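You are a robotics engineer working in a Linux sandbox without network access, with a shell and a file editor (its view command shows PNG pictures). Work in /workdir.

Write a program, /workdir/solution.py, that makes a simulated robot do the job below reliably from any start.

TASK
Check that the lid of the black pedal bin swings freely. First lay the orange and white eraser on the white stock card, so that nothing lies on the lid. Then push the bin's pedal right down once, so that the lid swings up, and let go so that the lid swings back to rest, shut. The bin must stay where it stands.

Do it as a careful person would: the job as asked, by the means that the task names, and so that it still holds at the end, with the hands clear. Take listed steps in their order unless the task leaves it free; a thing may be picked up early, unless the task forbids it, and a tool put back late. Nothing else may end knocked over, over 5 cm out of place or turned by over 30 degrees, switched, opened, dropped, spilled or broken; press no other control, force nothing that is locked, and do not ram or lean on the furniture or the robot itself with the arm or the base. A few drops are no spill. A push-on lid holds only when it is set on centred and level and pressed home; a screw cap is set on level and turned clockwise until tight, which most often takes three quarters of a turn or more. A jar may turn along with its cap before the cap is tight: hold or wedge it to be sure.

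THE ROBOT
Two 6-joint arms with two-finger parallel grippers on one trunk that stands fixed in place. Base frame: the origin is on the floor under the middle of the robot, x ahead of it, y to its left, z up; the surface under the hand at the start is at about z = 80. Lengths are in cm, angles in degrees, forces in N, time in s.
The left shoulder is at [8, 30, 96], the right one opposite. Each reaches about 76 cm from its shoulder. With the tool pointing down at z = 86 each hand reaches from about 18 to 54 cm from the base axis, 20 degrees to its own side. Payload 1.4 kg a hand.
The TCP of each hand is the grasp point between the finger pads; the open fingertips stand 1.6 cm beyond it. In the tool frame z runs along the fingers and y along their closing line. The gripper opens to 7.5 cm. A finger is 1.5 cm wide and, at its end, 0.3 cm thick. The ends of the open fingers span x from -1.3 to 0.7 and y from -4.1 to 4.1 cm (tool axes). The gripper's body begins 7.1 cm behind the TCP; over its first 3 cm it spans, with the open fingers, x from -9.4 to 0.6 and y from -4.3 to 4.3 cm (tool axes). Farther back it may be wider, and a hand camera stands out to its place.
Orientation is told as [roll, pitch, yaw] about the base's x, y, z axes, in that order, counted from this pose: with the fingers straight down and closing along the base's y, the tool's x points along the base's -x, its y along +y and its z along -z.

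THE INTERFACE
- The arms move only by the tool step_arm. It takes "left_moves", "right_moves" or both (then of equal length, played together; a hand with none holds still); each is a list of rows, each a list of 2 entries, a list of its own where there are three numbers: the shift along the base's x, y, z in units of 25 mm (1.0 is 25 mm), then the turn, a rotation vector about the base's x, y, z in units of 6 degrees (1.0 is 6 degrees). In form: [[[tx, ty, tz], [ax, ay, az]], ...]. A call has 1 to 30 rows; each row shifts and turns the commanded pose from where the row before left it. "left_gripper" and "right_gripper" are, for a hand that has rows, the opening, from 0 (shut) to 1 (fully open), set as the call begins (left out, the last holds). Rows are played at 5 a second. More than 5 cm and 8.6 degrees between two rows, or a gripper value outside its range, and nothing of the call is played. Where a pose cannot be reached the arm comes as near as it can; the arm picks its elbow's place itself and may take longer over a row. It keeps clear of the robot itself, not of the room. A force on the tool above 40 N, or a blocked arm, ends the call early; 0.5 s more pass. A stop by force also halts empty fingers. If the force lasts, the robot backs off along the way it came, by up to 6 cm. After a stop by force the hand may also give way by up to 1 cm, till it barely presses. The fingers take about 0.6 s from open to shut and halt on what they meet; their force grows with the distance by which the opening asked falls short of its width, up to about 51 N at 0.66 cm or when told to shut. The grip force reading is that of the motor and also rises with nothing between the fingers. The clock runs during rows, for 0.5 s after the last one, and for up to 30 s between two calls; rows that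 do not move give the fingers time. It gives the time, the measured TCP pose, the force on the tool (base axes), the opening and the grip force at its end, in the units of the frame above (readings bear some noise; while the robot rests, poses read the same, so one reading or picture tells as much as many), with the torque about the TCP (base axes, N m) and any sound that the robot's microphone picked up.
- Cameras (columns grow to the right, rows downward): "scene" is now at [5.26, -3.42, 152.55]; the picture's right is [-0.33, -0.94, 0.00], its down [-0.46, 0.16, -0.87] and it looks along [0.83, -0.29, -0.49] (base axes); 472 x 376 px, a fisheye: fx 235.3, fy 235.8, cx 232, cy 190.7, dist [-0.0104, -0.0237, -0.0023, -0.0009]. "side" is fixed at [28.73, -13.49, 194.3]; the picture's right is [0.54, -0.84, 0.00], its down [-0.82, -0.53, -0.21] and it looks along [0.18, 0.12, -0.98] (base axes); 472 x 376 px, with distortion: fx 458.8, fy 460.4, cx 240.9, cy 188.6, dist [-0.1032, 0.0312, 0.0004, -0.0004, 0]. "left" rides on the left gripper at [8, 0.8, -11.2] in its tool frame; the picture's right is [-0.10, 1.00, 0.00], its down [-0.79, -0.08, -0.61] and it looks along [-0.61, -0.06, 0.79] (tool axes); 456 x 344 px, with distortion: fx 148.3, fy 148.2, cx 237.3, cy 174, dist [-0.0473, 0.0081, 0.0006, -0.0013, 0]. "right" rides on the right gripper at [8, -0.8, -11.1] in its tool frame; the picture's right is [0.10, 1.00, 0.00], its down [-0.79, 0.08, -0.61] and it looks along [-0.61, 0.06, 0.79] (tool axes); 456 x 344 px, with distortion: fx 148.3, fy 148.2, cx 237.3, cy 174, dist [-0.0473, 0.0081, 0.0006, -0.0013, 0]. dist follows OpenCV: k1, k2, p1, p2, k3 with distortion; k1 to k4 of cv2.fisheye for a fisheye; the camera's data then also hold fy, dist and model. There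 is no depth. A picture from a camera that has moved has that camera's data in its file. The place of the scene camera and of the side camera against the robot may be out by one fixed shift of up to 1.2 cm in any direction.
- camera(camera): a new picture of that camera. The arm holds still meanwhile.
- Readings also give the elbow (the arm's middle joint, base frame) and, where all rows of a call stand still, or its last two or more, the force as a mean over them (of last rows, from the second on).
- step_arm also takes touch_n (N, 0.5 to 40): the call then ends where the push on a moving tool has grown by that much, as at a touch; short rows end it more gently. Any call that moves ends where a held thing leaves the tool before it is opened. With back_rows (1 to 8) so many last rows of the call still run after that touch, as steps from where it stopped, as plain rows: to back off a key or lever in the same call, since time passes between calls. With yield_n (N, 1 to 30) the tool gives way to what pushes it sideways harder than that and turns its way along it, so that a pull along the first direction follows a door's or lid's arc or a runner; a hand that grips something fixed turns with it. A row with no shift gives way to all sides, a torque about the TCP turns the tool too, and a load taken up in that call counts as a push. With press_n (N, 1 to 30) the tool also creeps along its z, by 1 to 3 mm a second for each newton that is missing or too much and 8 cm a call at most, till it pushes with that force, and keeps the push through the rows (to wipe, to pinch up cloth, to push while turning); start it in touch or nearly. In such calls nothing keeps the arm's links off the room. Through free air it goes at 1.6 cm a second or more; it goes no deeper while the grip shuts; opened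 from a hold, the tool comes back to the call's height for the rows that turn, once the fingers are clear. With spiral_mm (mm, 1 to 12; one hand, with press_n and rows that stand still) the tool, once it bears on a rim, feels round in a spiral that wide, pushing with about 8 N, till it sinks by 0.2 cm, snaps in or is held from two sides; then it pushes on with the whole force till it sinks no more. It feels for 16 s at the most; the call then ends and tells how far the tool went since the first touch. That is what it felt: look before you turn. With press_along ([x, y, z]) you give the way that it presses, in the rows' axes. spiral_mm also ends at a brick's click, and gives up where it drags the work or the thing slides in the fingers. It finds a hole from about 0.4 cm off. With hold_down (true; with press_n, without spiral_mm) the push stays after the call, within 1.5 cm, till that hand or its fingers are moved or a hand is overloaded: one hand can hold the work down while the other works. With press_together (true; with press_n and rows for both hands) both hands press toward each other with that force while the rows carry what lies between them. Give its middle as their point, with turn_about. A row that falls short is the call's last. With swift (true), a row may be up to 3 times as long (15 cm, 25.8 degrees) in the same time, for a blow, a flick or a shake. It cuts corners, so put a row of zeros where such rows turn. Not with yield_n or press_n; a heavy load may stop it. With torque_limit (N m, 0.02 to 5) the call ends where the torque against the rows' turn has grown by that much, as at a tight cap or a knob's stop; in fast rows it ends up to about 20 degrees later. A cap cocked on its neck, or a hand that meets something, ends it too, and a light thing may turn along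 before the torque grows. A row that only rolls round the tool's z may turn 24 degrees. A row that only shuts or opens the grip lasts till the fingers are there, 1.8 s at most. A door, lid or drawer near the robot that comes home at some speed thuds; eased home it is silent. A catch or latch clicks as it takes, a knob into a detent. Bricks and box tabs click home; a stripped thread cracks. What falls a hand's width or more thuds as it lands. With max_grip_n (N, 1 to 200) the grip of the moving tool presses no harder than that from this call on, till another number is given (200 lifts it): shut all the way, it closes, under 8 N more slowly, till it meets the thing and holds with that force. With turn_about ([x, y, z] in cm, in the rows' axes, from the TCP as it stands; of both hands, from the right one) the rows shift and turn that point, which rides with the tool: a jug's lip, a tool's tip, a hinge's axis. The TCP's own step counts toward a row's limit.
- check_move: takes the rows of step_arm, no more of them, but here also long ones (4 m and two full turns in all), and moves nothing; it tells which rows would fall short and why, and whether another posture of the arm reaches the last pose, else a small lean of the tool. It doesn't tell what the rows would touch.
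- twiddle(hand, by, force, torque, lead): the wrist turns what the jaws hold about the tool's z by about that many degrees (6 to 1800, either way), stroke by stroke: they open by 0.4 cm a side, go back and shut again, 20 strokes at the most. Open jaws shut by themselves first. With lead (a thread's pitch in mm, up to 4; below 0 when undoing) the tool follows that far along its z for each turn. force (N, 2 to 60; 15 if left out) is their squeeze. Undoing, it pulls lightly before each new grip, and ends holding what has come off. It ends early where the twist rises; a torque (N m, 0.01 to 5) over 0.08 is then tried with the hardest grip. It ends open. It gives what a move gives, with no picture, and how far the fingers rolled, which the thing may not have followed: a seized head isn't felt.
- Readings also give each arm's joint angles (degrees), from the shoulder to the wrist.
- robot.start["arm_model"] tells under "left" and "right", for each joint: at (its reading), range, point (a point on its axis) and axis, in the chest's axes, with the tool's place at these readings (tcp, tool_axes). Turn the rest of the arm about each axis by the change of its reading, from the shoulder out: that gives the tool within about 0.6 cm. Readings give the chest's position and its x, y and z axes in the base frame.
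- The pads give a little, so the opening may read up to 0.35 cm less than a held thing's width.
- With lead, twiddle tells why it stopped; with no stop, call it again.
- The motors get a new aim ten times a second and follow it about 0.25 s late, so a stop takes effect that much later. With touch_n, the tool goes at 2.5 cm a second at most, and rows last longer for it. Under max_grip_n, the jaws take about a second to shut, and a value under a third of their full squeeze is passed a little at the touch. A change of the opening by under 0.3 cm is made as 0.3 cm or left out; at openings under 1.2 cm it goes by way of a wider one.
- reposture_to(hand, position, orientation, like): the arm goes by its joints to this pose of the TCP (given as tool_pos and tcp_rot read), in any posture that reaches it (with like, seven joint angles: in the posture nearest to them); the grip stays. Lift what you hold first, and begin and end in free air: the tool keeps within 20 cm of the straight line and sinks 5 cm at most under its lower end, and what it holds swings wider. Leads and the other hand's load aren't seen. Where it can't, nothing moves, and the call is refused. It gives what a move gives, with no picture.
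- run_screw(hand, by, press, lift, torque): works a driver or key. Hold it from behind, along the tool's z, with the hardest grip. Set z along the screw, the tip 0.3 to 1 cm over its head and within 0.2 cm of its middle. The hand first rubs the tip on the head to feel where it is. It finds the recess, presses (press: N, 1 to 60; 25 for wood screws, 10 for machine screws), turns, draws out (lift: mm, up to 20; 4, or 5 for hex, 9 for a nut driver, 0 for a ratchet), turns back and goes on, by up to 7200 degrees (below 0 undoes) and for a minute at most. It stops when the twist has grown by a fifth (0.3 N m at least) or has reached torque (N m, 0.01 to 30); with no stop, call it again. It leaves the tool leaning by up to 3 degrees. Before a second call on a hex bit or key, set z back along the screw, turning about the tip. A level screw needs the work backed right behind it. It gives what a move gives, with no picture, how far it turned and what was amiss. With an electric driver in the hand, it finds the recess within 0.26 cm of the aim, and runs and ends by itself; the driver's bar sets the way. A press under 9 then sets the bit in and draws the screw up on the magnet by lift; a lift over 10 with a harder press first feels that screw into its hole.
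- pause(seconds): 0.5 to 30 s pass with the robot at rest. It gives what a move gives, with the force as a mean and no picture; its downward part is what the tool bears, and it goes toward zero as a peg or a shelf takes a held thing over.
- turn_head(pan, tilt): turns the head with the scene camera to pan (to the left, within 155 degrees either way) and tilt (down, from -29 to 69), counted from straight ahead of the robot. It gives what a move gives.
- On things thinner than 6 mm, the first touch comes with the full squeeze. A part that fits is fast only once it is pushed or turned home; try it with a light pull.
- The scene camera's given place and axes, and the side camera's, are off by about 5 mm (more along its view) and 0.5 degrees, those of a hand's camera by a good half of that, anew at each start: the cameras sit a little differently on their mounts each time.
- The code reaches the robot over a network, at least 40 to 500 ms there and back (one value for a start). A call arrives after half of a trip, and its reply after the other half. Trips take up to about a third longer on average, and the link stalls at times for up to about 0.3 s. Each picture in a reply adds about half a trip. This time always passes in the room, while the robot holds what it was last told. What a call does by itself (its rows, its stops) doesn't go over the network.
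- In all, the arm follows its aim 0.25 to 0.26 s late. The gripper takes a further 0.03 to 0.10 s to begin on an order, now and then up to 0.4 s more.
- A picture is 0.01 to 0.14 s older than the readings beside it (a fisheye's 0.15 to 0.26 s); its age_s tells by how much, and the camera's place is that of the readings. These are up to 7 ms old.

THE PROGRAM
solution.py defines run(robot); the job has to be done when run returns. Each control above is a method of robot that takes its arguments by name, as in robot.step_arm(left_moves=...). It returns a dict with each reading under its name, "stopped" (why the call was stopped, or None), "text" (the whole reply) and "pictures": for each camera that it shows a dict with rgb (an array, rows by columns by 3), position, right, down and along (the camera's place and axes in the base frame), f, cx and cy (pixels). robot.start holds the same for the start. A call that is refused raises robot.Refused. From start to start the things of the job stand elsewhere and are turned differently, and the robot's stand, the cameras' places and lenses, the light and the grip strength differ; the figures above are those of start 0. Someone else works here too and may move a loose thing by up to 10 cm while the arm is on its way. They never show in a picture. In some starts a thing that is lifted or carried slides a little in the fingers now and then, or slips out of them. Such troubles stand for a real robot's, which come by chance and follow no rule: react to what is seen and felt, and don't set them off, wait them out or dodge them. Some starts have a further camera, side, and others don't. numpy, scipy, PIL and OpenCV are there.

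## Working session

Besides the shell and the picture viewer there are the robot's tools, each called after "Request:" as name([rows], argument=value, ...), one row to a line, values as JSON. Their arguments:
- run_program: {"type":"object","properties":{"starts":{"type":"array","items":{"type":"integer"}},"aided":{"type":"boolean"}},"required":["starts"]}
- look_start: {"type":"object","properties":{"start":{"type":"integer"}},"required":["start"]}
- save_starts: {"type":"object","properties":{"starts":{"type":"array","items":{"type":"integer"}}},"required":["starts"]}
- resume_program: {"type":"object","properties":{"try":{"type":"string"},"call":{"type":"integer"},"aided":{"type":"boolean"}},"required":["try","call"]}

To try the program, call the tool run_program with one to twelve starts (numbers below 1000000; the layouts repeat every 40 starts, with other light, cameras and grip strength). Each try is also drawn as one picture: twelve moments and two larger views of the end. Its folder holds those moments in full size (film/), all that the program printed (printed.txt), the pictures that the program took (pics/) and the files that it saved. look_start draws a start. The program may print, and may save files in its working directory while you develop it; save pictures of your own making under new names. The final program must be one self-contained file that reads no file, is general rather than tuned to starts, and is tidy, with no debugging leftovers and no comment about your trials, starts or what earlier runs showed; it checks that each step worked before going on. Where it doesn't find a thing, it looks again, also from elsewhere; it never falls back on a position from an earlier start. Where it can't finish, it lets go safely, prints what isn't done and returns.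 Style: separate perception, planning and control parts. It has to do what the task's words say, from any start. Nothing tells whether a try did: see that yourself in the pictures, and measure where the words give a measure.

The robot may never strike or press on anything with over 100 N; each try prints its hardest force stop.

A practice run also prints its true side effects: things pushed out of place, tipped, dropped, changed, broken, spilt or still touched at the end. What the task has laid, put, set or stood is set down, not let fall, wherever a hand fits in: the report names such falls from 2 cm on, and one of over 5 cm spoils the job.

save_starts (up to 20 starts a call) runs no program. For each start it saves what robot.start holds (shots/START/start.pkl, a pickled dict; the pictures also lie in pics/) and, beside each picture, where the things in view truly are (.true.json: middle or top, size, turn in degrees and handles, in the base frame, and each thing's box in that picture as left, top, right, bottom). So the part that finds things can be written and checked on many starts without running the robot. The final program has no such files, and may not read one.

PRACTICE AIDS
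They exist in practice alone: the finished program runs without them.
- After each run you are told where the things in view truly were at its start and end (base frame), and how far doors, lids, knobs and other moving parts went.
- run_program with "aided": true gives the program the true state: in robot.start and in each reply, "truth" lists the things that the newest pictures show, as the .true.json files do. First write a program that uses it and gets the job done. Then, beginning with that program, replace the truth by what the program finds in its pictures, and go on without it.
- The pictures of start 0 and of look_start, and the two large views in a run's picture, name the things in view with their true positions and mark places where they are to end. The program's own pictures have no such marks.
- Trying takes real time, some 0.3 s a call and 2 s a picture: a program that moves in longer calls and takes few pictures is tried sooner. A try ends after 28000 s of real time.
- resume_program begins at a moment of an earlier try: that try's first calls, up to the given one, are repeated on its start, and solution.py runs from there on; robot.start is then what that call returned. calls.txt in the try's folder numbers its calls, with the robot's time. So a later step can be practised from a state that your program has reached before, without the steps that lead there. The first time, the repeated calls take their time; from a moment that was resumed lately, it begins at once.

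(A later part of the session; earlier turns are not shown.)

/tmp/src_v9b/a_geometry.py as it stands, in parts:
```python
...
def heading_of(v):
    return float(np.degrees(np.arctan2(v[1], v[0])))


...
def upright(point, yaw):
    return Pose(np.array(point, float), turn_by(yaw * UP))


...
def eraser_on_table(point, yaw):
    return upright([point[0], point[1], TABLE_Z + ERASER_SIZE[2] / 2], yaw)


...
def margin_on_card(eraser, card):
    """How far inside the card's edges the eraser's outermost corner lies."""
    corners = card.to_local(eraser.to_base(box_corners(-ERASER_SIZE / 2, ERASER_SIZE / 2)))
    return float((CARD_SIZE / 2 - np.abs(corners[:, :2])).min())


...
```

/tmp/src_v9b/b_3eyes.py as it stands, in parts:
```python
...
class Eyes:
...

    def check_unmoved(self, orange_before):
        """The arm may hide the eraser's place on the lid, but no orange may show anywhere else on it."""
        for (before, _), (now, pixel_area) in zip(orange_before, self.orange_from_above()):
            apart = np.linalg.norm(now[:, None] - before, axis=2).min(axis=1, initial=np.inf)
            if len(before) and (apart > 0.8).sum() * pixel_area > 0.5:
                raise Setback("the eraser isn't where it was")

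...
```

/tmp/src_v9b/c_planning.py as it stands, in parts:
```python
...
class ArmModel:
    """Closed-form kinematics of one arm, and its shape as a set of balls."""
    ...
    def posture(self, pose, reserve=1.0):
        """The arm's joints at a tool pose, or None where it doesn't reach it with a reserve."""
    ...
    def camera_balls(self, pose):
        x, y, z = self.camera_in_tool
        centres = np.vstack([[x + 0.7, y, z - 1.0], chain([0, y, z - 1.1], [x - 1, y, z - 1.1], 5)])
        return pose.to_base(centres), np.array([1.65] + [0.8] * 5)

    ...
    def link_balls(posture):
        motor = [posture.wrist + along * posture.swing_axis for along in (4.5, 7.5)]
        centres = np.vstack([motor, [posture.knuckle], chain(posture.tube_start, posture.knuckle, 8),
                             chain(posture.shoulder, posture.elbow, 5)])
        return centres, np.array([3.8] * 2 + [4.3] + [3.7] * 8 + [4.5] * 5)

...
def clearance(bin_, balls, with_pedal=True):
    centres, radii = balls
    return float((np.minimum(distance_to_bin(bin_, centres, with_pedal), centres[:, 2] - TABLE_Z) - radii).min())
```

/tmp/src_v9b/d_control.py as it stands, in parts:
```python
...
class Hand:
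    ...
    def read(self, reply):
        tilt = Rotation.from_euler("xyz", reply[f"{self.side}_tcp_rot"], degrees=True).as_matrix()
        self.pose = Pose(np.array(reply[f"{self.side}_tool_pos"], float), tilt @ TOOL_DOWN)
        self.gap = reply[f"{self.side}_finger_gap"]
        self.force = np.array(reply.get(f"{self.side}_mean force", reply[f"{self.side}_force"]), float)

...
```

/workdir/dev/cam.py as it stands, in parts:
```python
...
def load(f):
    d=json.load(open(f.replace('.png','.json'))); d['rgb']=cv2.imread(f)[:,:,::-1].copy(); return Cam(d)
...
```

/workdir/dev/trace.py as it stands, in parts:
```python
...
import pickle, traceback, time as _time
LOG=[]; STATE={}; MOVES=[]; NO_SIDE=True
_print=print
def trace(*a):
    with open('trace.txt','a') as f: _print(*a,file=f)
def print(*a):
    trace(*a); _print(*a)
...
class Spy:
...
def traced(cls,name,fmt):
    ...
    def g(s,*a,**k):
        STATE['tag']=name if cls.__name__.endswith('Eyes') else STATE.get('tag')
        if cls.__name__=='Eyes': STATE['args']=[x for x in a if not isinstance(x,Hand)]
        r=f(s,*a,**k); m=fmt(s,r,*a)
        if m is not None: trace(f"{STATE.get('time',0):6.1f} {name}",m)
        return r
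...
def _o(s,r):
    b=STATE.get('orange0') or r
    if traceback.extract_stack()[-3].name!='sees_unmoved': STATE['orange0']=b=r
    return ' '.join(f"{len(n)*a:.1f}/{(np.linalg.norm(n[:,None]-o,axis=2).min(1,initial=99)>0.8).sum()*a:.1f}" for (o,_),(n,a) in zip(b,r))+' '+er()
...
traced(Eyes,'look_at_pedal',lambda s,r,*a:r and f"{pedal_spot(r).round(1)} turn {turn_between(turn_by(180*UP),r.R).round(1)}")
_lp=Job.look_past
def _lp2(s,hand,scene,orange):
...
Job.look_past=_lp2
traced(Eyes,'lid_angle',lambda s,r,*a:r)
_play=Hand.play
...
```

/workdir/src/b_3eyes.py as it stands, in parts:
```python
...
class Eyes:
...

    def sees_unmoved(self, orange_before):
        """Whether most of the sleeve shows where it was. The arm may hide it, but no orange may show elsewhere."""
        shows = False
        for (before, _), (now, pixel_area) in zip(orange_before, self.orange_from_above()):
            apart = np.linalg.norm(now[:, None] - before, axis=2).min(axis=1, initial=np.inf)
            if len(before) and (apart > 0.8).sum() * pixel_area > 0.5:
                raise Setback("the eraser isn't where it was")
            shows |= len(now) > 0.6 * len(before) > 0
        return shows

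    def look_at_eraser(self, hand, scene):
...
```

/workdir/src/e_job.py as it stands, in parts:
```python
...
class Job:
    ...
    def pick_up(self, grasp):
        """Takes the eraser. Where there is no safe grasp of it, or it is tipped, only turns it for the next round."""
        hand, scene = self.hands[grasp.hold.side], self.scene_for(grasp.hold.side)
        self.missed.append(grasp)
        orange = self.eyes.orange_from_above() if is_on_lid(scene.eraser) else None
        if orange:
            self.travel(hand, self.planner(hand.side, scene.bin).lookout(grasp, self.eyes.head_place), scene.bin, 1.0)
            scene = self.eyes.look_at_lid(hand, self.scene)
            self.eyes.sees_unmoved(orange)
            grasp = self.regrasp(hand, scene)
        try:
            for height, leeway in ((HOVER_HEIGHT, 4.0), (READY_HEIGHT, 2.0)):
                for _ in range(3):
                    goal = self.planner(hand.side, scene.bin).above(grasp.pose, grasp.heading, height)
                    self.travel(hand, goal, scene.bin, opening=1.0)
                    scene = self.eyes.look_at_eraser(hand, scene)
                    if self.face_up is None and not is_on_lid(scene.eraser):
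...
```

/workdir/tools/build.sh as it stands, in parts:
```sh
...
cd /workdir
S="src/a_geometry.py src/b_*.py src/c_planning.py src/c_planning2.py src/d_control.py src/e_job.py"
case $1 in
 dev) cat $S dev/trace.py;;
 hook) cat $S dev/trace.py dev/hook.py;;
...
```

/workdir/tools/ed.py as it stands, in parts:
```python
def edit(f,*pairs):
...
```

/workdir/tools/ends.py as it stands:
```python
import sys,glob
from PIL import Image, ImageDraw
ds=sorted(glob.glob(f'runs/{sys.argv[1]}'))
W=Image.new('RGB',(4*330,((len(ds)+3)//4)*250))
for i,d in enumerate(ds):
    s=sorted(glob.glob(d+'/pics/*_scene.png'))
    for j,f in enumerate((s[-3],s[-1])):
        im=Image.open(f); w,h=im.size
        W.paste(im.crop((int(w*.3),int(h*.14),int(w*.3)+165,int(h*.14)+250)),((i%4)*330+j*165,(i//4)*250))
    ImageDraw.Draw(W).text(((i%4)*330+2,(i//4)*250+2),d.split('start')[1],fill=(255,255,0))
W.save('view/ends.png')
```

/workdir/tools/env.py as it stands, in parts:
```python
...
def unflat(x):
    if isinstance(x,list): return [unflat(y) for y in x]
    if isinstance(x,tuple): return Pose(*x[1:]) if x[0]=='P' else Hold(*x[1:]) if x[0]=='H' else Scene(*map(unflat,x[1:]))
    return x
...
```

```bash
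cd /workdir; python3 - <<'E'
exec(open('tools/env.py').read())
M=pickle.load(open('runs/046_start97/moves.pkl','rb'))
start=pickle.load(open(sorted(glob.glob('shots/*/start.pkl'))[0],'rb'))
arm=ArmModel(start,'right'); B=upright([60,-5,80],180)
for m in M:
    if 136<m['t']<166:
        a,p=unflat(m['aim']),unflat(m['pose']); po=arm.posture(p,reserve=-5)
        print(m['t'],m['rows'],m['fn'][-3:],a.p,p.p,'h%.0f l%.0f'%(heading_of(p.R[:,2]),np.degrees(np.arccos(-p.R[2,2]))),m['force'],po and po.angles,po and '%.1f %.1f'%(clearance(B,arm.link_balls(po)),clearance(B,arm.camera_balls(p))), po and round(po.spare_reach,1))
E
ls runs/046_start97/film; grep -n "" runs/046_start97/calls.txt | awk '$2>135 && $2<160' | cut -d: -f2
```

```text
139.6 11 ['pick_up', 'rise', 'move'] [ 54.08  -8.8  127.86] [ 54.62  -8.34 126.79] h35 l77 [ 0.7  0.4 -1.9] [ 19.78  21.47  43.01  38.94 104.48  -2.95] 11.5 9.0 1.7
146.1 24 ['carry', 'travel', 'move'] [39.7   9.07 92.89] [39.79  8.71 93.03] h8 l25 [-0.3 -2.7 -1.7] [51.22 48.68 47.01 65.54 73.33 39.51] 9.9 16.3 2.2
147.6 3 ['carry', 'travel', 'move'] [39.28 11.75 89.09] [39.08 11.36 89.4 ] h9 l24 [-3.8 -7.5 -0.9] [53.48 54.9  43.74 63.66 73.36 41.69] 11.5 15.3 1.8
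149.8 7 ['release_on', 'lower', 'move'] [42.14 12.02 87.06] [42.14 12.03 87.32] h9 l25 [-5.8 -5.9 -1.7] [51.37 65.27 28.83 67.18 73.59 40.02] 10.7 13.1 0.4
151.1 2 ['lower', 'nudge', 'move'] [42.11 12.17 86.7 ] [42.11 12.17 86.7 ] h9 l25 [2.7 3.8 1.7] [51.49 65.67 29.45 66.31 73.57 40.08] 11.0 12.5 0.5
153.7 9 ['release_on', 'rise', 'move'] [39.38  8.98 93.7 ] [39.36  9.07 92.58] h7 l24 [-2.7 -0.7 -3.1] [51.73 50.04 45.39 66.88 73.51 40.55] 10.3 16.8 2.0
157.5 11 ['carry', 'travel', 'move'] [39.53 20.42 91.66] [39.73 19.64 91.88] h55 l42 [-3.5 -6.3 -0.3] [55.88 49.48 55.25 33.47 89.75  0.06] 11.5 13.5 3.3
159.0 3 ['carry', 'travel', 'move'] [40.79 22.31 87.86] [41.21 21.96 87.96] h56 l42 [-5.1 -8.5 -0.8] [55.96 59.52 45.67 32.81 89.69  0.12] 11.5 9.5 2.0
161.0 5 ['release_on', 'lower', 'move'] [41.44 24.27 86.16] [41.81 23.97 86.37] h56 l42 [-4.2 -7.1 -0.6] [56.45 69.33 30.36 38.   89.93  0.18] 11.5 7.9 0.5
162.2 2 ['lower', 'nudge', 'move'] [41.44 24.27 85.36] [41.93 24.2  86.09] h57 l43 [2.8 3.8 1.1] [56.45 69.44 31.09 36.56 90.07  0.04] 11.5 7.4 0.6
00_0s.png
01_19s.png
02_41s.png
03_65s.png
04_81s.png
05_103s.png
06_131s.png
07_168s.png
08_200s.png
09_248s.png
10_312s.png
11_331s.png
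75 136.6 s pause
76 139.6 s step_arm
77 146.1 s step_arm
78 147.6 s step_arm
79 149.8 s step_arm
80 151.1 s step_arm
81 153.7 s step_arm
82 157.5 s step_arm
83 159.0 s step_arm
```

```bash
cd /workdir; python3 - <<'E'
exec(open('tools/ed.py').read())
edit('src/b_3eyes.py','''    def sees_unmoved(self, orange_before):
        """Whether most of the sleeve shows where it was. The arm may hide it, but no orange may show elsewhere."""
        shows = False
''','''    def check_unmoved(self, orange_before):
        """No orange may show on the lid but where it did. Returns whether most of that shows; the arm may hide it."""
        in_sight = False
''','''            shows |= len(now) > 0.6 * len(before) > 0
        return shows
''','''            in_sight |= len(now) > 0.6 * len(before) > 0
        return in_sight
''')
edit('src/e_job.py','sees_unmoved','check_unmoved')
edit('dev/trace.py',"!='sees_unmoved'","!='check_unmoved'",('_lp=Job.look_past',"traced(Eyes,'lid_angle',"),'','NO_SIDE=True','NO_SIDE=False')
E
tools/build.sh final; diff /tmp/solution_041.py solution.py; awk 'length>120' solution.py | wc -l; wc -l solution.py; cp solution.py /tmp/solution_047.py; rm -rf /tmp/src_v10; cp -r src /tmp/src_v10
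```

```text
815c815,816
<         """The arm may hide the eraser's place on the lid, but no orange may show anywhere else on it."""
---
>         """No orange may show on the lid but where it did. Returns whether most of that shows; the arm may hide it."""
>         in_sight = False
819a821,822
>             in_sight |= len(now) > 0.6 * len(before) > 0
>         return in_sight
1158a1162,1166
>     def hides(self, posture, eye, point, margin):
>         """Whether the arm comes nearer than the margin to the line of sight."""
>         centres, radii = joined([self.arm.balls(posture, self.gap), self.arm.finger_balls(posture.pose, self.gap)])
>         return (distance_to_line(centres, eye, point) - radii).min() < margin
> 
1167,1168c1175
<                 centres, radii = joined([self.arm.balls(posture, self.gap), self.arm.finger_balls(pose, self.gap)])
<                 hides = (distance_to_line(centres, head, grasp.pose.p) - radii).min() < 4.5
---
>                 hides = self.hides(posture, head, grasp.pose.p, 4.5)
1172a1180,1189
>     def aside(self, pose, eraser, head):
>         """The nearest higher pose at which the head sees the eraser's sleeve past the arm; or None."""
>         shifts = grid(np.arange(-16, 17, 2), np.arange(-16, 17, 2), (2, 4, 6))
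>         for shift in sorted(shifts, key=np.linalg.norm):
>             posture = self.arm.posture(pose.shifted(shift))
>             if (posture and not self.hides(posture, head, eraser.to_base(SLEEVE_MIDDLE), 2.5)
>                     and self.room(posture.pose) > 2.0 and self.line_is_clear(pose, posture.pose, 1.0)):
>                 return posture.pose
>         return None
> 
1590,1592c1607,1611
<             hand.steer(self.planner(hand.side, scene.bin).above(grasp.pose, grasp.heading, READY_HEIGHT))
<             if orange:
<                 self.eyes.check_unmoved(orange)
---
>             ready = self.planner(hand.side, scene.bin).above(grasp.pose, grasp.heading, READY_HEIGHT)
>             hand.steer(ready)
>             if orange and not self.eyes.check_unmoved(orange):
>                 self.look_past(hand, scene, orange)
>                 hand.steer(ready)
1606a1626,1636
> 
>     def look_past(self, hand, scene, orange):
>         """A hand that hides the eraser steps aside, so that the head can tell that it still lies there."""
>         aside = self.planner(hand.side, scene.bin).aside(hand.pose, scene.eraser, self.eyes.head_place)
>         if aside is None:
>             return
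>         way_back = [hand.aimed.shifted(1.5 * UP), hand.aimed]
>         hand.move([way_back[0], hand.corrected(aside)], pace=1.5)
>         if not (self.eyes.check_unmoved(orange) or self.eyes.seen_twice):
>             raise Setback("the eraser isn't where it was")
>         hand.move(way_back, pace=1.5)
0
1847 solution.py
```

Request:
run_program(starts=[487,488,489,490,491,492,493,494,495,496,497,498])

```text
start 487: the program ran to its end; ended at 127 s after 82 calls; force stops 0; side effects: none; picture: runs/047_start487/film.png
truly, at the start (base frame, cm): eraser middle [57.8, -13.4, 119.4], turned 99.0 degrees; stock card middle [44.4, 4.0, 80.0], turned -26.0 degrees; pedal middle [41.5, -15.0, 83.9], turned to -0.0 degrees (shut 0.0, open 6.0); sponge middle [63.0, 28.0, 81.6]; spray bottle middle [62.5, 43.0, 93.5], turned -70.0 degrees; pedal bin middle [55.0, -15.0, 97.2], turned -90.0 degrees; spray bottle trigger middle [61.2, 46.4, 102.5], turned to -0.0 degrees (shut 0.0, open 20.0); rubber stamp middle [63.0, -43.0, 83.9], turned -90.0 degrees; pedal bin lid middle [54.9, -15.0, 116.3], turned to -0.0 degrees (shut 0.0, open 94.0); ink pad middle [72.0, -34.0, 80.8], turned -90.0 degrees; microfibre cloth middle [81.2, 32.7, 81.9], its own corners [[85.3, 43.1, 80.3], [90.8, 30.3, 80.3], [73.9, 25.5, 80.3], [81.5, 38.3, 84.5]], 32% lying open
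truly, at the end (base frame, cm): eraser middle [45.1, 4.1, 80.7], turned 146.0 degrees; stock card middle [44.7, 3.9, 80.0], turned -26.0 degrees; pedal middle [41.5, -15.0, 83.9], turned to -0.0 degrees (shut 0.0, open 6.0); spray bottle trigger middle [61.2, 46.4, 102.5], turned to -0.0 degrees (shut 0.0, open 20.0); spray bottle middle [62.5, 43.0, 93.5], turned -70.0 degrees; pedal bin middle [55.0, -15.0, 97.2], turned -90.0 degrees; rubber stamp middle [63.0, -43.0, 83.9], turned -90.0 degrees; pedal bin lid middle [54.9, -15.0, 116.3], turned to -0.0 degrees (shut 0.0, open 94.0); sponge middle [63.0, 28.0, 81.6]; ink pad middle [72.0, -34.0, 80.8], turned -90.0 degrees
truly, parts that move: pedal turns from 0 (shut) to 6 (open) degrees: -0 at the start, -0 to 6.5 on the way, -0 at the end; spray bottle trigger turns from 0 (shut) to 20 (open) degrees: -0 at the start, -0 to -0 on the way, -0 at the end; pedal bin lid turns from 0 (shut) to 94 (open) degrees: -0 at the start, -0 to 31.8 on the way, -0 at the end
Done: the eraser lies on the card, and the lid swung up and fell shut again.

start 488: the program ran to its end; ended at 201 s after 127 calls; force stops 0; side effects: none; picture: runs/047_start488/film.png
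truly, at the start (base frame, cm): eraser middle [59.8, -9.3, 119.5], turned -159.0 degrees; stock card middle [60.2, 10.7, 80.0], turned 124.0 degrees; pedal middle [46.5, -10.0, 83.9], turned to -0.0 degrees (shut 0.0, open 6.0); pedal bin middle [60.0, -10.0, 97.2], turned -90.0 degrees; sponge middle [68.0, 33.0, 81.6]; rubber stamp middle [68.0, -38.0, 83.9], turned -90.0 degrees; spray bottle middle [67.5, 48.0, 93.5], turned -70.0 degrees; ink pad middle [77.0, -29.0, 80.8], turned -90.0 degrees; spray bottle trigger middle [66.2, 51.4, 102.5], turned to -0.0 degrees (shut 0.0, open 20.0); pedal bin lid middle [59.9, -10.0, 116.3], turned to -0.0 degrees (shut 0.0, open 94.0)
truly, at the end (base frame, cm): eraser middle [60.5, 10.6, 80.7], turned 142.0 degrees; stock card middle [60.1, 10.5, 80.0], turned 124.0 degrees; pedal middle [46.5, -10.0, 83.9], turned to -0.0 degrees (shut 0.0, open 6.0); spray bottle trigger middle [66.2, 51.4, 102.5], turned to -0.0 degrees (shut 0.0, open 20.0); spray bottle middle [67.5, 48.0, 93.5], turned -70.0 degrees; rubber stamp middle [68.0, -38.0, 83.9], turned -90.0 degrees; sponge middle [68.0, 33.0, 81.6]; pedal bin middle [60.0, -10.0, 97.2], turned -90.0 degrees; pedal bin lid middle [59.9, -10.0, 116.3], turned to -0.0 degrees (shut 0.0, open 94.0)
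truly, parts that move: pedal turns from 0 (shut) to 6 (open) degrees: -0 at the start, -0 to 6.5 on the way, -0 at the end; spray bottle trigger turns from 0 (shut) to 20 (open) degrees: -0 at the start, -0 to -0 on the way, -0 at the end; pedal bin lid turns from 0 (shut) to 94 (open) degrees: -0 at the start, -0 to 25.2 on the way, -0 at the end
Done: the eraser lies on the card, and the lid swung up and fell shut again.

start 489: the program ran to its end; ended at 308 s after 200 calls; force stops 0; side effects: none; picture: runs/047_start489/film.png
truly, at the start (base frame, cm): eraser middle [61.7, -10.2, 119.5], turned 178.0 degrees; stock card middle [66.5, 15.3, 80.0], turned -88.0 degrees; pedal middle [46.5, -10.0, 83.9], turned to -0.0 degrees (shut 0.0, open 6.0); pedal bin middle [60.0, -10.0, 97.2], turned -90.0 degrees; sponge middle [68.0, 33.0, 81.6]; rubber stamp middle [68.0, -38.0, 83.9], turned -90.0 degrees; spray bottle middle [67.5, 48.0, 93.5], turned -70.0 degrees; ink pad middle [77.0, -29.0, 80.8], turned -90.0 degrees; spray bottle trigger middle [66.2, 51.4, 102.5], turned to -0.0 degrees (shut 0.0, open 20.0); pedal bin lid middle [59.9, -10.0, 116.3], turned to -0.0 degrees (shut 0.0, open 94.0)
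truly, at the end (base frame, cm): eraser middle [67.1, 15.4, 80.7], turned 165.0 degrees; stock card middle [66.4, 15.3, 80.0], turned -88.0 degrees; pedal middle [46.5, -10.0, 83.9], turned to -0.0 degrees (shut 0.0, open 6.0); spray bottle middle [67.5, 48.0, 93.5], turned -70.0 degrees; rubber stamp middle [68.0, -38.0, 83.9], turned -90.0 degrees; sponge middle [68.0, 33.0, 81.6]; pedal bin middle [60.0, -10.0, 97.2], turned -90.0 degrees; pedal bin lid middle [59.9, -10.0, 116.3], turned to -0.0 degrees (shut 0.0, open 94.0)
truly, parts that move: pedal turns from 0 (shut) to 6 (open) degrees: -0 at the start, -0 to 6.5 on the way, -0 at the end; spray bottle trigger turns from 0 (shut) to 20 (open) degrees: -0 at the start, -0 to -0 on the way, -0 at the end; pedal bin lid turns from 0 (shut) to 94 (open) degrees: -0 at the start, -0 to 28.7 on the way, -0 at the end
Done: the eraser lies on the card, and the lid swung up and fell shut again.

start 490: the program ran to its end; ended at 154 s after 94 calls; force stops 0; side effects: none; picture: runs/047_start490/film.png
truly, at the start (base frame, cm): eraser middle [49.9, -11.1, 119.5], turned -36.0 degrees; stock card middle [32.6, 18.5, 80.0], turned -160.0 degrees; pedal middle [36.5, -10.0, 83.9], turned to -0.0 degrees (shut 0.0, open 6.0); sponge middle [58.0, 33.0, 81.6]; rubber stamp middle [58.0, -38.0, 83.9], turned -90.0 degrees; pedal bin middle [50.0, -10.0, 97.2], turned -90.0 degrees; spray bottle middle [57.5, 48.0, 93.5], turned -70.0 degrees; ink pad middle [67.0, -29.0, 80.8], turned -90.0 degrees; spray bottle trigger middle [56.2, 51.4, 102.5], turned to -0.0 degrees (shut 0.0, open 20.0); pedal bin lid middle [49.9, -10.0, 116.3], turned to -0.0 degrees (shut 0.0, open 94.0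); microfibre cloth middle [76.2, 37.7, 81.9], its own corners [[80.3, 48.1, 80.3], [85.8, 35.3, 80.3], [68.9, 30.5, 80.3], [76.5, 43.3, 84.5]], 32% lying open; label roll middle [78.0, -29.0, 83.1], turned -90.0 degrees; price card middle [75.3, 15.0, 84.4], turned -90.0 degrees; print key middle [66.2, -61.6, 85.2], slid to -0.0 (shut 0.0, open 0.3); label station lid middle [76.0, -53.5, 88.5], turned to -0.0 degrees (shut 0.0, open 105.0); price card middle [80.3, 15.0, 84.4], turned -90.0 degrees
truly, at the end (base frame, cm): eraser middle [32.1, 18.8, 80.7], turned -3.0 degrees; stock card middle [32.9, 18.9, 80.0], turned -160.0 degrees; pedal middle [36.5, -10.0, 83.9], turned to -0.0 degrees (shut 0.0, open 6.0); spray bottle trigger middle [56.2, 51.4, 102.5], turned to -0.0 degrees (shut 0.0, open 20.0); spray bottle middle [57.5, 48.0, 93.5], turned -70.0 degrees; rubber stamp middle [58.0, -38.0, 83.9], turned -90.0 degrees; sponge middle [58.0, 33.0, 81.6]; pedal bin middle [50.0, -10.0, 97.2], turned -90.0 degrees; pedal bin lid middle [49.9, -10.0, 116.3], turned to -0.0 degrees (shut 0.0, open 94.0); ink pad middle [67.0, -29.0, 80.8], turned -90.0 degrees; print key middle [66.2, -61.6, 85.2], slid to -0.0 (shut 0.0, open 0.3)
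truly, parts that move: pedal turns from 0 (shut) to 6 (open) degrees: -0 at the start, -0 to 6.5 on the way, -0 at the end; spray bottle trigger turns from 0 (shut) to 20 (open) degrees: -0 at the start, -0 to -0 on the way, -0 at the end; pedal bin lid turns from 0 (shut) to 94 (open) degrees: -0 at the start, -0 to 41.5 on the way, -0 at the end; print key slides from 0 (shut) to 3 (open) mm: -0 at the start, -0 to -0 on the way, -0 at the end; label station lid turns from 0 (shut) to 105 (open) degrees: -0 at the start, -0 to -0 on the way, -0 at the end; clear key slides from 0 (shut) to 3 (open) mm: -0 at the start, -0 to -0 on the way, -0 at the end
Done: the eraser lies on the card, and the lid swung up and fell shut again.

start 491: the program ran to its end; ended at 148 s after 88 calls; force stops 0; side effects: none; picture: runs/047_start491/film.png
truly, at the start (base frame, cm): eraser middle [52.8, -11.2, 119.4], turned -113.0 degrees; stock card middle [53.0, 15.1, 80.0], turned -13.0 degrees; pedal middle [36.5, -10.0, 83.9], turned to -0.0 degrees (shut 0.0, open 6.0); sponge middle [58.0, 33.0, 81.6]; rubber stamp middle [58.0, -38.0, 83.9], turned -90.0 degrees; pedal bin middle [50.0, -10.0, 97.2], turned -90.0 degrees; spray bottle middle [57.5, 48.0, 93.5], turned -70.0 degrees; ink pad middle [67.0, -29.0, 80.8], turned -90.0 degrees; spray bottle trigger middle [56.2, 51.4, 102.5], turned to -0.0 degrees (shut 0.0, open 20.0); pedal bin lid middle [49.9, -10.0, 116.3], turned to -0.0 degrees (shut 0.0, open 94.0); microfibre cloth middle [76.2, 37.7, 81.9], its own corners [[80.3, 48.1, 80.3], [85.8, 35.3, 80.3], [68.9, 30.5, 80.3], [76.5, 43.3, 84.5]], 32% lying open; label roll middle [78.0, -29.0, 83.1], turned -90.0 degrees; price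 card middle [75.3, 15.0, 84.4], turned -90.0 degrees; print key middle [66.2, -61.6, 85.2], slid to -0.0 (shut 0.0, open 0.3); label station lid middle [76.0, -53.5, 88.5], turned to -0.0 degrees (shut 0.0, open 105.0); price card middle [80.3, 15.0, 84.4], turned -90.0 degrees
truly, at the end (base frame, cm): eraser middle [51.0, 15.3, 80.7], turned -155.0 degrees; stock card middle [53.0, 14.9, 80.0], turned -13.0 degrees; pedal middle [36.5, -10.0, 83.9], turned to -0.0 degrees (shut 0.0, open 6.0); spray bottle trigger middle [56.2, 51.4, 102.5], turned to -0.0 degrees (shut 0.0, open 20.0); spray bottle middle [57.5, 48.0, 93.5], turned -70.0 degrees; rubber stamp middle [58.0, -38.0, 83.9], turned -90.0 degrees; sponge middle [58.0, 33.0, 81.6]; pedal bin middle [50.0, -10.0, 97.2], turned -90.0 degrees; pedal bin lid middle [49.9, -10.0, 116.3], turned to -0.0 degrees (shut 0.0, open 94.0); ink pad middle [67.0, -29.0, 80.8], turned -90.0 degrees; print key middle [66.2, -61.6, 85.2], slid to -0.0 (shut 0.0, open 0.3)
truly, parts that move: pedal turns from 0 (shut) to 6 (open) degrees: -0 at the start, -0 to 6.5 on the way, -0 at the end; spray bottle trigger turns from 0 (shut) to 20 (open) degrees: -0 at the start, -0 to -0 on the way, -0 at the end; pedal bin lid turns from 0 (shut) to 94 (open) degrees: -0 at the start, -0 to 39.2 on the way, -0 at the end; print key slides from 0 (shut) to 3 (open) mm: -0 at the start, -0 to -0 on the way, -0 at the end; label station lid turns from 0 (shut) to 105 (open) degrees: -0 at the start, -0 to -0 on the way, -0 at the end; clear key slides from 0 (shut) to 3 (open) mm: -0 at the start, -0 to -0 on the way, -0 at the end
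Done: the eraser lies on the card, and the lid swung up and fell shut again.

start 492: the program ran to its end; ended at 146 s after 96 calls; force stops 0; side effects: none; picture: runs/047_start492/film.png
truly, at the start (base frame, cm): eraser middle [61.6, -10.6, 119.5], turned 150.0 degrees; stock card middle [57.4, 9.2, 80.0], turned -102.0 degrees; pedal middle [46.5, -10.0, 83.9], turned to -0.0 degrees (shut 0.0, open 6.0); pedal bin middle [60.0, -10.0, 97.2], turned -90.0 degrees; sponge middle [68.0, 33.0, 81.6]; rubber stamp middle [68.0, -38.0, 83.9], turned -90.0 degrees; spray bottle middle [67.5, 48.0, 93.5], turned -70.0 degrees; ink pad middle [77.0, -29.0, 80.8], turned -90.0 degrees; spray bottle trigger middle [66.2, 51.4, 102.5], turned to -0.0 degrees (shut 0.0, open 20.0); pedal bin lid middle [59.9, -10.0, 116.3], turned to -0.0 degrees (shut 0.0, open 94.0)
truly, at the end (base frame, cm): eraser middle [57.8, 10.2, 80.7], turned 106.0 degrees; stock card middle [57.4, 9.2, 80.0], turned -102.0 degrees; pedal middle [46.5, -10.0, 83.9], turned to -0.0 degrees (shut 0.0, open 6.0); spray bottle trigger middle [66.2, 51.4, 102.5], turned to -0.0 degrees (shut 0.0, open 20.0); spray bottle middle [67.5, 48.0, 93.5], turned -70.0 degrees; rubber stamp middle [68.0, -38.0, 83.9], turned -90.0 degrees; sponge middle [68.0, 33.0, 81.6]; pedal bin middle [60.0, -10.0, 97.2], turned -90.0 degrees; pedal bin lid middle [59.9, -10.0, 116.3], turned to -0.0 degrees (shut 0.0, open 94.0)
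truly, parts that move: pedal turns from 0 (shut) to 6 (open) degrees: -0 at the start, -0 to 6.5 on the way, -0 at the end; spray bottle trigger turns from 0 (shut) to 20 (open) degrees: -0 at the start, -0 to -0 on the way, -0 at the end; pedal bin lid turns from 0 (shut) to 94 (open) degrees: -0 at the start, -0 to 47.5 on the way, -0 at the end
Done: the eraser lies on the card, and the lid swung up and fell shut again.

start 493: the program ran to its end; ended at 168 s after 112 calls; force stops 0; side effects: none; picture: runs/047_start493/film.png
truly, at the start (base frame, cm): eraser middle [63.9, -16.2, 119.3], turned 89.0 degrees; stock card middle [52.3, 9.7, 80.0], turned -130.0 degrees; pedal middle [46.5, -15.0, 83.9], turned to -0.0 degrees (shut 0.0, open 6.0); pedal bin middle [60.0, -15.0, 97.2], turned -90.0 degrees; sponge middle [68.0, 28.0, 81.6]; spray bottle middle [67.5, 43.0, 93.5], turned -70.0 degrees; rubber stamp middle [68.0, -43.0, 83.9], turned -90.0 degrees; ink pad middle [77.0, -34.0, 80.8], turned -90.0 degrees; pedal bin lid middle [59.9, -15.0, 116.3], turned to -0.0 degrees (shut 0.0, open 94.0)
truly, at the end (base frame, cm): eraser middle [53.6, 10.2, 80.7], turned 41.0 degrees; stock card middle [52.5, 9.4, 80.0], turned -130.0 degrees; pedal middle [46.5, -15.0, 83.9], turned to -0.0 degrees (shut 0.0, open 6.0); spray bottle middle [67.5, 43.0, 93.5], turned -70.0 degrees; pedal bin middle [60.0, -15.0, 97.2], turned -90.0 degrees; pedal bin lid middle [59.9, -15.0, 116.3], turned to -0.0 degrees (shut 0.0, open 94.0); rubber stamp middle [68.0, -43.0, 83.9], turned -90.0 degrees; sponge middle [68.0, 28.0, 81.6]
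truly, parts that move: pedal turns from 0 (shut) to 6 (open) degrees: -0 at the start, -0 to 6.5 on the way, -0 at the end; pedal bin lid turns from 0 (shut) to 94 (open) degrees: -0 at the start, -0 to 33.5 on the way, -0 at the end; spray bottle trigger turns from 0 (shut) to 20 (open) degrees: -0 at the start, -0 to -0 on the way, -0 at the end
Done: the eraser lies on the card, and the lid swung up and fell shut again.

start 494: the program ran to its end; ended at 250 s after 134 calls; force stops 0; side effects: none; picture: runs/047_start494/film.png
truly, at the start (base frame, cm): eraser middle [61.4, -10.2, 119.5], turned 14.0 degrees; stock card middle [62.2, 10.9, 80.0], turned 66.0 degrees; pedal middle [46.5, -10.0, 83.9], turned to -0.0 degrees (shut 0.0, open 6.0); pedal bin middle [60.0, -10.0, 97.2], turned -90.0 degrees; sponge middle [68.0, 33.0, 81.6]; rubber stamp middle [68.0, -38.0, 83.9], turned -90.0 degrees; spray bottle middle [67.5, 48.0, 93.5], turned -70.0 degrees; ink pad middle [77.0, -29.0, 80.8], turned -90.0 degrees; spray bottle trigger middle [66.2, 51.4, 102.5], turned to -0.0 degrees (shut 0.0, open 20.0); pedal bin lid middle [59.9, -10.0, 116.3], turned to -0.0 degrees (shut 0.0, open 94.0)
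truly, at the end (base frame, cm): eraser middle [62.2, 10.4, 80.7], turned -19.0 degrees; stock card middle [62.2, 10.6, 80.0], turned 66.0 degrees; pedal middle [46.5, -10.0, 83.9], turned to -0.0 degrees (shut 0.0, open 6.0); spray bottle trigger middle [66.2, 51.4, 102.5], turned to -0.0 degrees (shut 0.0, open 20.0); spray bottle middle [67.5, 48.0, 93.5], turned -70.0 degrees; rubber stamp middle [68.0, -38.0, 83.9], turned -90.0 degrees; sponge middle [68.0, 33.0, 81.6]; pedal bin middle [60.0, -10.0, 97.2], turned -90.0 degrees; pedal bin lid middle [59.9, -10.0, 116.3], turned to -0.0 degrees (shut 0.0, open 94.0)
truly, parts that move: pedal turns from 0 (shut) to 6 (open) degrees: -0 at the start, -0 to 6.5 on the way, -0 at the end; spray bottle trigger turns from 0 (shut) to 20 (open) degrees: -0 at the start, -0 to -0 on the way, -0 at the end; pedal bin lid turns from 0 (shut) to 94 (open) degrees: -0 at the start, -0 to 26.5 on the way, -0 at the end
Done: the eraser lies on the card, and the lid swung up and fell shut again.

start 495: the program ran to its end; ended at 311 s after 155 calls; force stops 0; side effects: none; picture: runs/047_start495/film.png
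truly, at the start (base frame, cm): eraser middle [54.5, -12.6, 119.4], turned 118.0 degrees; stock card middle [47.6, 23.5, 80.0], turned -89.0 degrees; pedal middle [41.5, -10.0, 83.9], turned to -0.0 degrees (shut 0.0, open 6.0); sponge middle [63.0, 33.0, 81.6]; rubber stamp middle [63.0, -38.0, 83.9], turned -90.0 degrees; pedal bin middle [55.0, -10.0, 97.2], turned -90.0 degrees; spray bottle middle [62.5, 48.0, 93.5], turned -70.0 degrees; ink pad middle [72.0, -29.0, 80.8], turned -90.0 degrees; spray bottle trigger middle [61.2, 51.4, 102.5], turned to -0.0 degrees (shut 0.0, open 20.0); pedal bin lid middle [54.9, -10.0, 116.3], turned to -0.0 degrees (shut 0.0, open 94.0); microfibre cloth middle [81.2, 37.7, 81.9], its own corners [[85.3, 48.1, 80.3], [90.8, 35.3, 80.3], [73.9, 30.5, 80.3], [81.5, 43.3, 84.5]], 32% lying open; price card middle [80.3, 15.0, 84.4], turned -90.0 degrees; label roll middle [83.0, -29.0, 83.1], turned -90.0 degrees; print key middle [71.2, -61.6, 85.2], slid to -0.0 (shut 0.0, open 0.3)
truly, at the end (base frame, cm): eraser middle [46.2, 15.5, 80.7], turned 110.0 degrees; stock card middle [46.6, 14.2, 80.0], turned -92.0 degrees; pedal middle [41.5, -10.0, 83.9], turned to -0.0 degrees (shut 0.0, open 6.0); spray bottle trigger middle [61.2, 51.4, 102.5], turned to -0.0 degrees (shut 0.0, open 20.0); spray bottle middle [62.5, 48.0, 93.5], turned -70.0 degrees; rubber stamp middle [63.0, -38.0, 83.9], turned -90.0 degrees; sponge middle [63.0, 33.0, 81.6]; pedal bin middle [55.0, -10.0, 97.2], turned -90.0 degrees; pedal bin lid middle [54.9, -10.0, 116.3], turned to -0.0 degrees (shut 0.0, open 94.0); ink pad middle [72.0, -29.0, 80.8], turned -90.0 degrees
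truly, parts that move: pedal turns from 0 (shut) to 6 (open) degrees: -0 at the start, -0 to 6.5 on the way, -0 at the end; spray bottle trigger turns from 0 (shut) to 20 (open) degrees: -0 at the start, -0 to -0 on the way, -0 at the end; pedal bin lid turns from 0 (shut) to 94 (open) degrees: -0 at the start, -0 to 47.2 on the way, -0 at the end; print key slides from 0 (shut) to 3 (open) mm: -0 at the start, -0 to -0 on the way, -0 at the end
Trying again: the right arm stopped: stopped in row 5 (right hand): the held thing left the tool; the commanded pose is now the measured one.
Trying again: the eraser slipped out of the fingers.
Done: the eraser lies on the card, and the lid swung up and fell shut again.

start 496: the program ran to its end; ended at 164 s after 85 calls; force stops 0; side effects: none; picture: runs/047_start496/film.png
truly, at the start (base frame, cm): eraser middle [61.1, -11.6, 119.4], turned -88.0 degrees; stock card middle [57.2, 15.8, 80.0], turned 47.0 degrees; pedal middle [46.5, -10.0, 83.9], turned to -0.0 degrees (shut 0.0, open 6.0); pedal bin middle [60.0, -10.0, 97.2], turned -90.0 degrees; sponge middle [68.0, 33.0, 81.6]; rubber stamp middle [68.0, -38.0, 83.9], turned -90.0 degrees; spray bottle middle [67.5, 48.0, 93.5], turned -70.0 degrees; ink pad middle [77.0, -29.0, 80.8], turned -90.0 degrees; spray bottle trigger middle [66.2, 51.4, 102.5], turned to -0.0 degrees (shut 0.0, open 20.0); pedal bin lid middle [59.9, -10.0, 116.3], turned to -0.0 degrees (shut 0.0, open 94.0)
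truly, at the end (base frame, cm): eraser middle [55.1, 14.0, 80.7], turned -137.0 degrees; stock card middle [57.2, 15.8, 80.0], turned 47.0 degrees; pedal middle [46.5, -10.0, 83.9], turned to -0.0 degrees (shut 0.0, open 6.0); spray bottle trigger middle [66.2, 51.4, 102.5], turned to -0.0 degrees (shut 0.0, open 20.0); spray bottle middle [67.5, 48.0, 93.5], turned -70.0 degrees; rubber stamp middle [68.0, -38.0, 83.9], turned -90.0 degrees; sponge middle [68.0, 33.0, 81.6]; pedal bin middle [60.0, -10.0, 97.2], turned -90.0 degrees; pedal bin lid middle [59.9, -10.0, 116.3], turned to -0.0 degrees (shut 0.0, open 94.0)
truly, parts that move: pedal turns from 0 (shut) to 6 (open) degrees: -0 at the start, -0 to 6.5 on the way, -0 at the end; spray bottle trigger turns from 0 (shut) to 20 (open) degrees: -0 at the start, -0 to -0 on the way, -0 at the end; pedal bin lid turns from 0 (shut) to 94 (open) degrees: -0 at the start, -0 to 38 on the way, -0 at the end
Done: the eraser lies on the card, and the lid swung up and fell shut again.

start 497: the program ran to its end; ended at 154 s after 91 calls; force stops 0; side effects: none; picture: runs/047_start497/film.png
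truly, at the start (base frame, cm): eraser middle [60.8, -3.0, 119.4], turned 42.0 degrees; stock card middle [51.1, 15.7, 80.0], turned 52.0 degrees; pedal middle [46.5, -5.0, 83.9], turned to -0.0 degrees (shut 0.0, open 6.0); rubber stamp middle [68.0, -33.0, 83.9], turned -90.0 degrees; sponge middle [68.0, 38.0, 81.6]; pedal bin middle [60.0, -5.0, 97.2], turned -90.0 degrees; spray bottle middle [67.5, 53.0, 93.5], turned -70.0 degrees; ink pad middle [77.0, -24.0, 80.8], turned -90.0 degrees; pedal bin lid middle [59.9, -5.0, 116.3], turned to -0.0 degrees (shut 0.0, open 94.0)
truly, at the end (base frame, cm): eraser middle [51.8, 16.1, 80.7], turned 46.0 degrees; stock card middle [51.1, 15.9, 80.0], turned 52.0 degrees; pedal middle [46.5, -5.0, 83.9], turned to -0.0 degrees (shut 0.0, open 6.0); spray bottle trigger middle [66.2, 56.4, 102.5], turned to -0.0 degrees (shut 0.0, open 20.0); spray bottle middle [67.5, 53.0, 93.5], turned -70.0 degrees; rubber stamp middle [68.0, -33.0, 83.9], turned -90.0 degrees; sponge middle [68.0, 38.0, 81.6]
truly, parts that move: pedal turns from 0 (shut) to 6 (open) degrees: -0 at the start, -0 to 6.5 on the way, -0 at the end; pedal bin lid turns from 0 (shut) to 94 (open) degrees: -0 at the start, -0 to 38.9 on the way, -0 at the end; spray bottle trigger turns from 0 (shut) to 20 (open) degrees: -0 at the start, -0 to -0 on the way, -0 at the end
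Done: the eraser lies on the card, and the lid swung up and fell shut again.

start 498: the program ran to its end; ended at 145 s after 93 calls; force stops 0; side effects: none; picture: runs/047_start498/film.png
truly, at the start (base frame, cm): eraser middle [61.5, -15.1, 119.5], turned 47.0 degrees; stock card middle [58.7, 12.0, 80.0], turned 2.0 degrees; pedal middle [46.5, -15.0, 83.9], turned to -0.0 degrees (shut 0.0, open 6.0); pedal bin middle [60.0, -15.0, 97.2], turned -90.0 degrees; sponge middle [68.0, 28.0, 81.6]; spray bottle middle [67.5, 43.0, 93.5], turned -70.0 degrees; rubber stamp middle [68.0, -43.0, 83.9], turned -90.0 degrees; spray bottle trigger middle [66.2, 46.4, 102.5], turned to -0.0 degrees (shut 0.0, open 20.0); ink pad middle [77.0, -34.0, 80.8], turned -90.0 degrees; pedal bin lid middle [59.9, -15.0, 116.3], turned to -0.0 degrees (shut 0.0, open 94.0)
truly, at the end (base frame, cm): eraser middle [59.5, 12.6, 80.7], turned 26.0 degrees; stock card middle [59.0, 12.2, 80.0], turned 2.0 degrees; pedal middle [46.5, -15.0, 83.9], turned to -0.0 degrees (shut 0.0, open 6.0); spray bottle trigger middle [66.2, 46.4, 102.5], turned to -0.0 degrees (shut 0.0, open 20.0); spray bottle middle [67.5, 43.0, 93.5], turned -70.0 degrees; pedal bin middle [60.0, -15.0, 97.2], turned -90.0 degrees; pedal bin lid middle [59.9, -15.0, 116.3], turned to -0.0 degrees (shut 0.0, open 94.0); rubber stamp middle [68.0, -43.0, 83.9], turned -90.0 degrees; sponge middle [68.0, 28.0, 81.6]
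truly, parts that move: pedal turns from 0 (shut) to 6 (open) degrees: -0 at the start, -0 to 6.5 on the way, -0 at the end; spray bottle trigger turns from 0 (shut) to 20 (open) degrees: -0 at the start, -0 to -0 on the way, -0 at the end; pedal bin lid turns from 0 (shut) to 94 (open) degrees: -0 at the start, -0 to 30 on the way, -0 at the end
Done: the eraser lies on the card, and the lid swung up and fell shut again.
```

```bash
cd /workdir; python3 tools/ends.py '047_*'; python3 - <<'E'
exec(open('tools/env.py').read())
D={487:(45.1,4.1,146,44.7,3.9,-26),488:(60.5,10.6,142,60.1,10.5,124),489:(67.1,15.4,165,66.4,15.3,-88),490:(32.1,18.8,-3,32.9,18.9,-160),491:(51,15.3,-155,53,14.9,-13),492:(57.8,10.2,106,57.4,9.2,-102),493:(53.6,10.2,41,52.5,9.4,-130),494:(62.2,10.4,-19,62.2,10.6,66),495:(46.2,15.5,110,46.6,14.2,-92),496:(55.1,14,-137,57.2,15.8,47),497:(51.8,16.1,46,51.1,15.9,52),498:(59.5,12.6,26,59,12.2,2)}
print({k:round(margin_on_card(eraser_on_table(d[:2],d[2]),upright([d[3],d[4],80],d[5])),1) for k,d in D.items()})
from PIL import Image
W=Image.new('RGB',(1280,1200))
for i,s in enumerate((495,489)): W.paste(Image.open(f'runs/047_start{s}/film.png').crop((0,0,1280,600)),(0,600*i))
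W.save('view/g.png')
E
```

```text
{487: 1.9, 488: 1.4, 489: -0.2, 490: 1.4, 491: 1.0, 492: 1.2, 493: 1.8, 494: 0.5, 495: 1.2, 496: 0.4, 497: 2.0, 498: 1.2}
```

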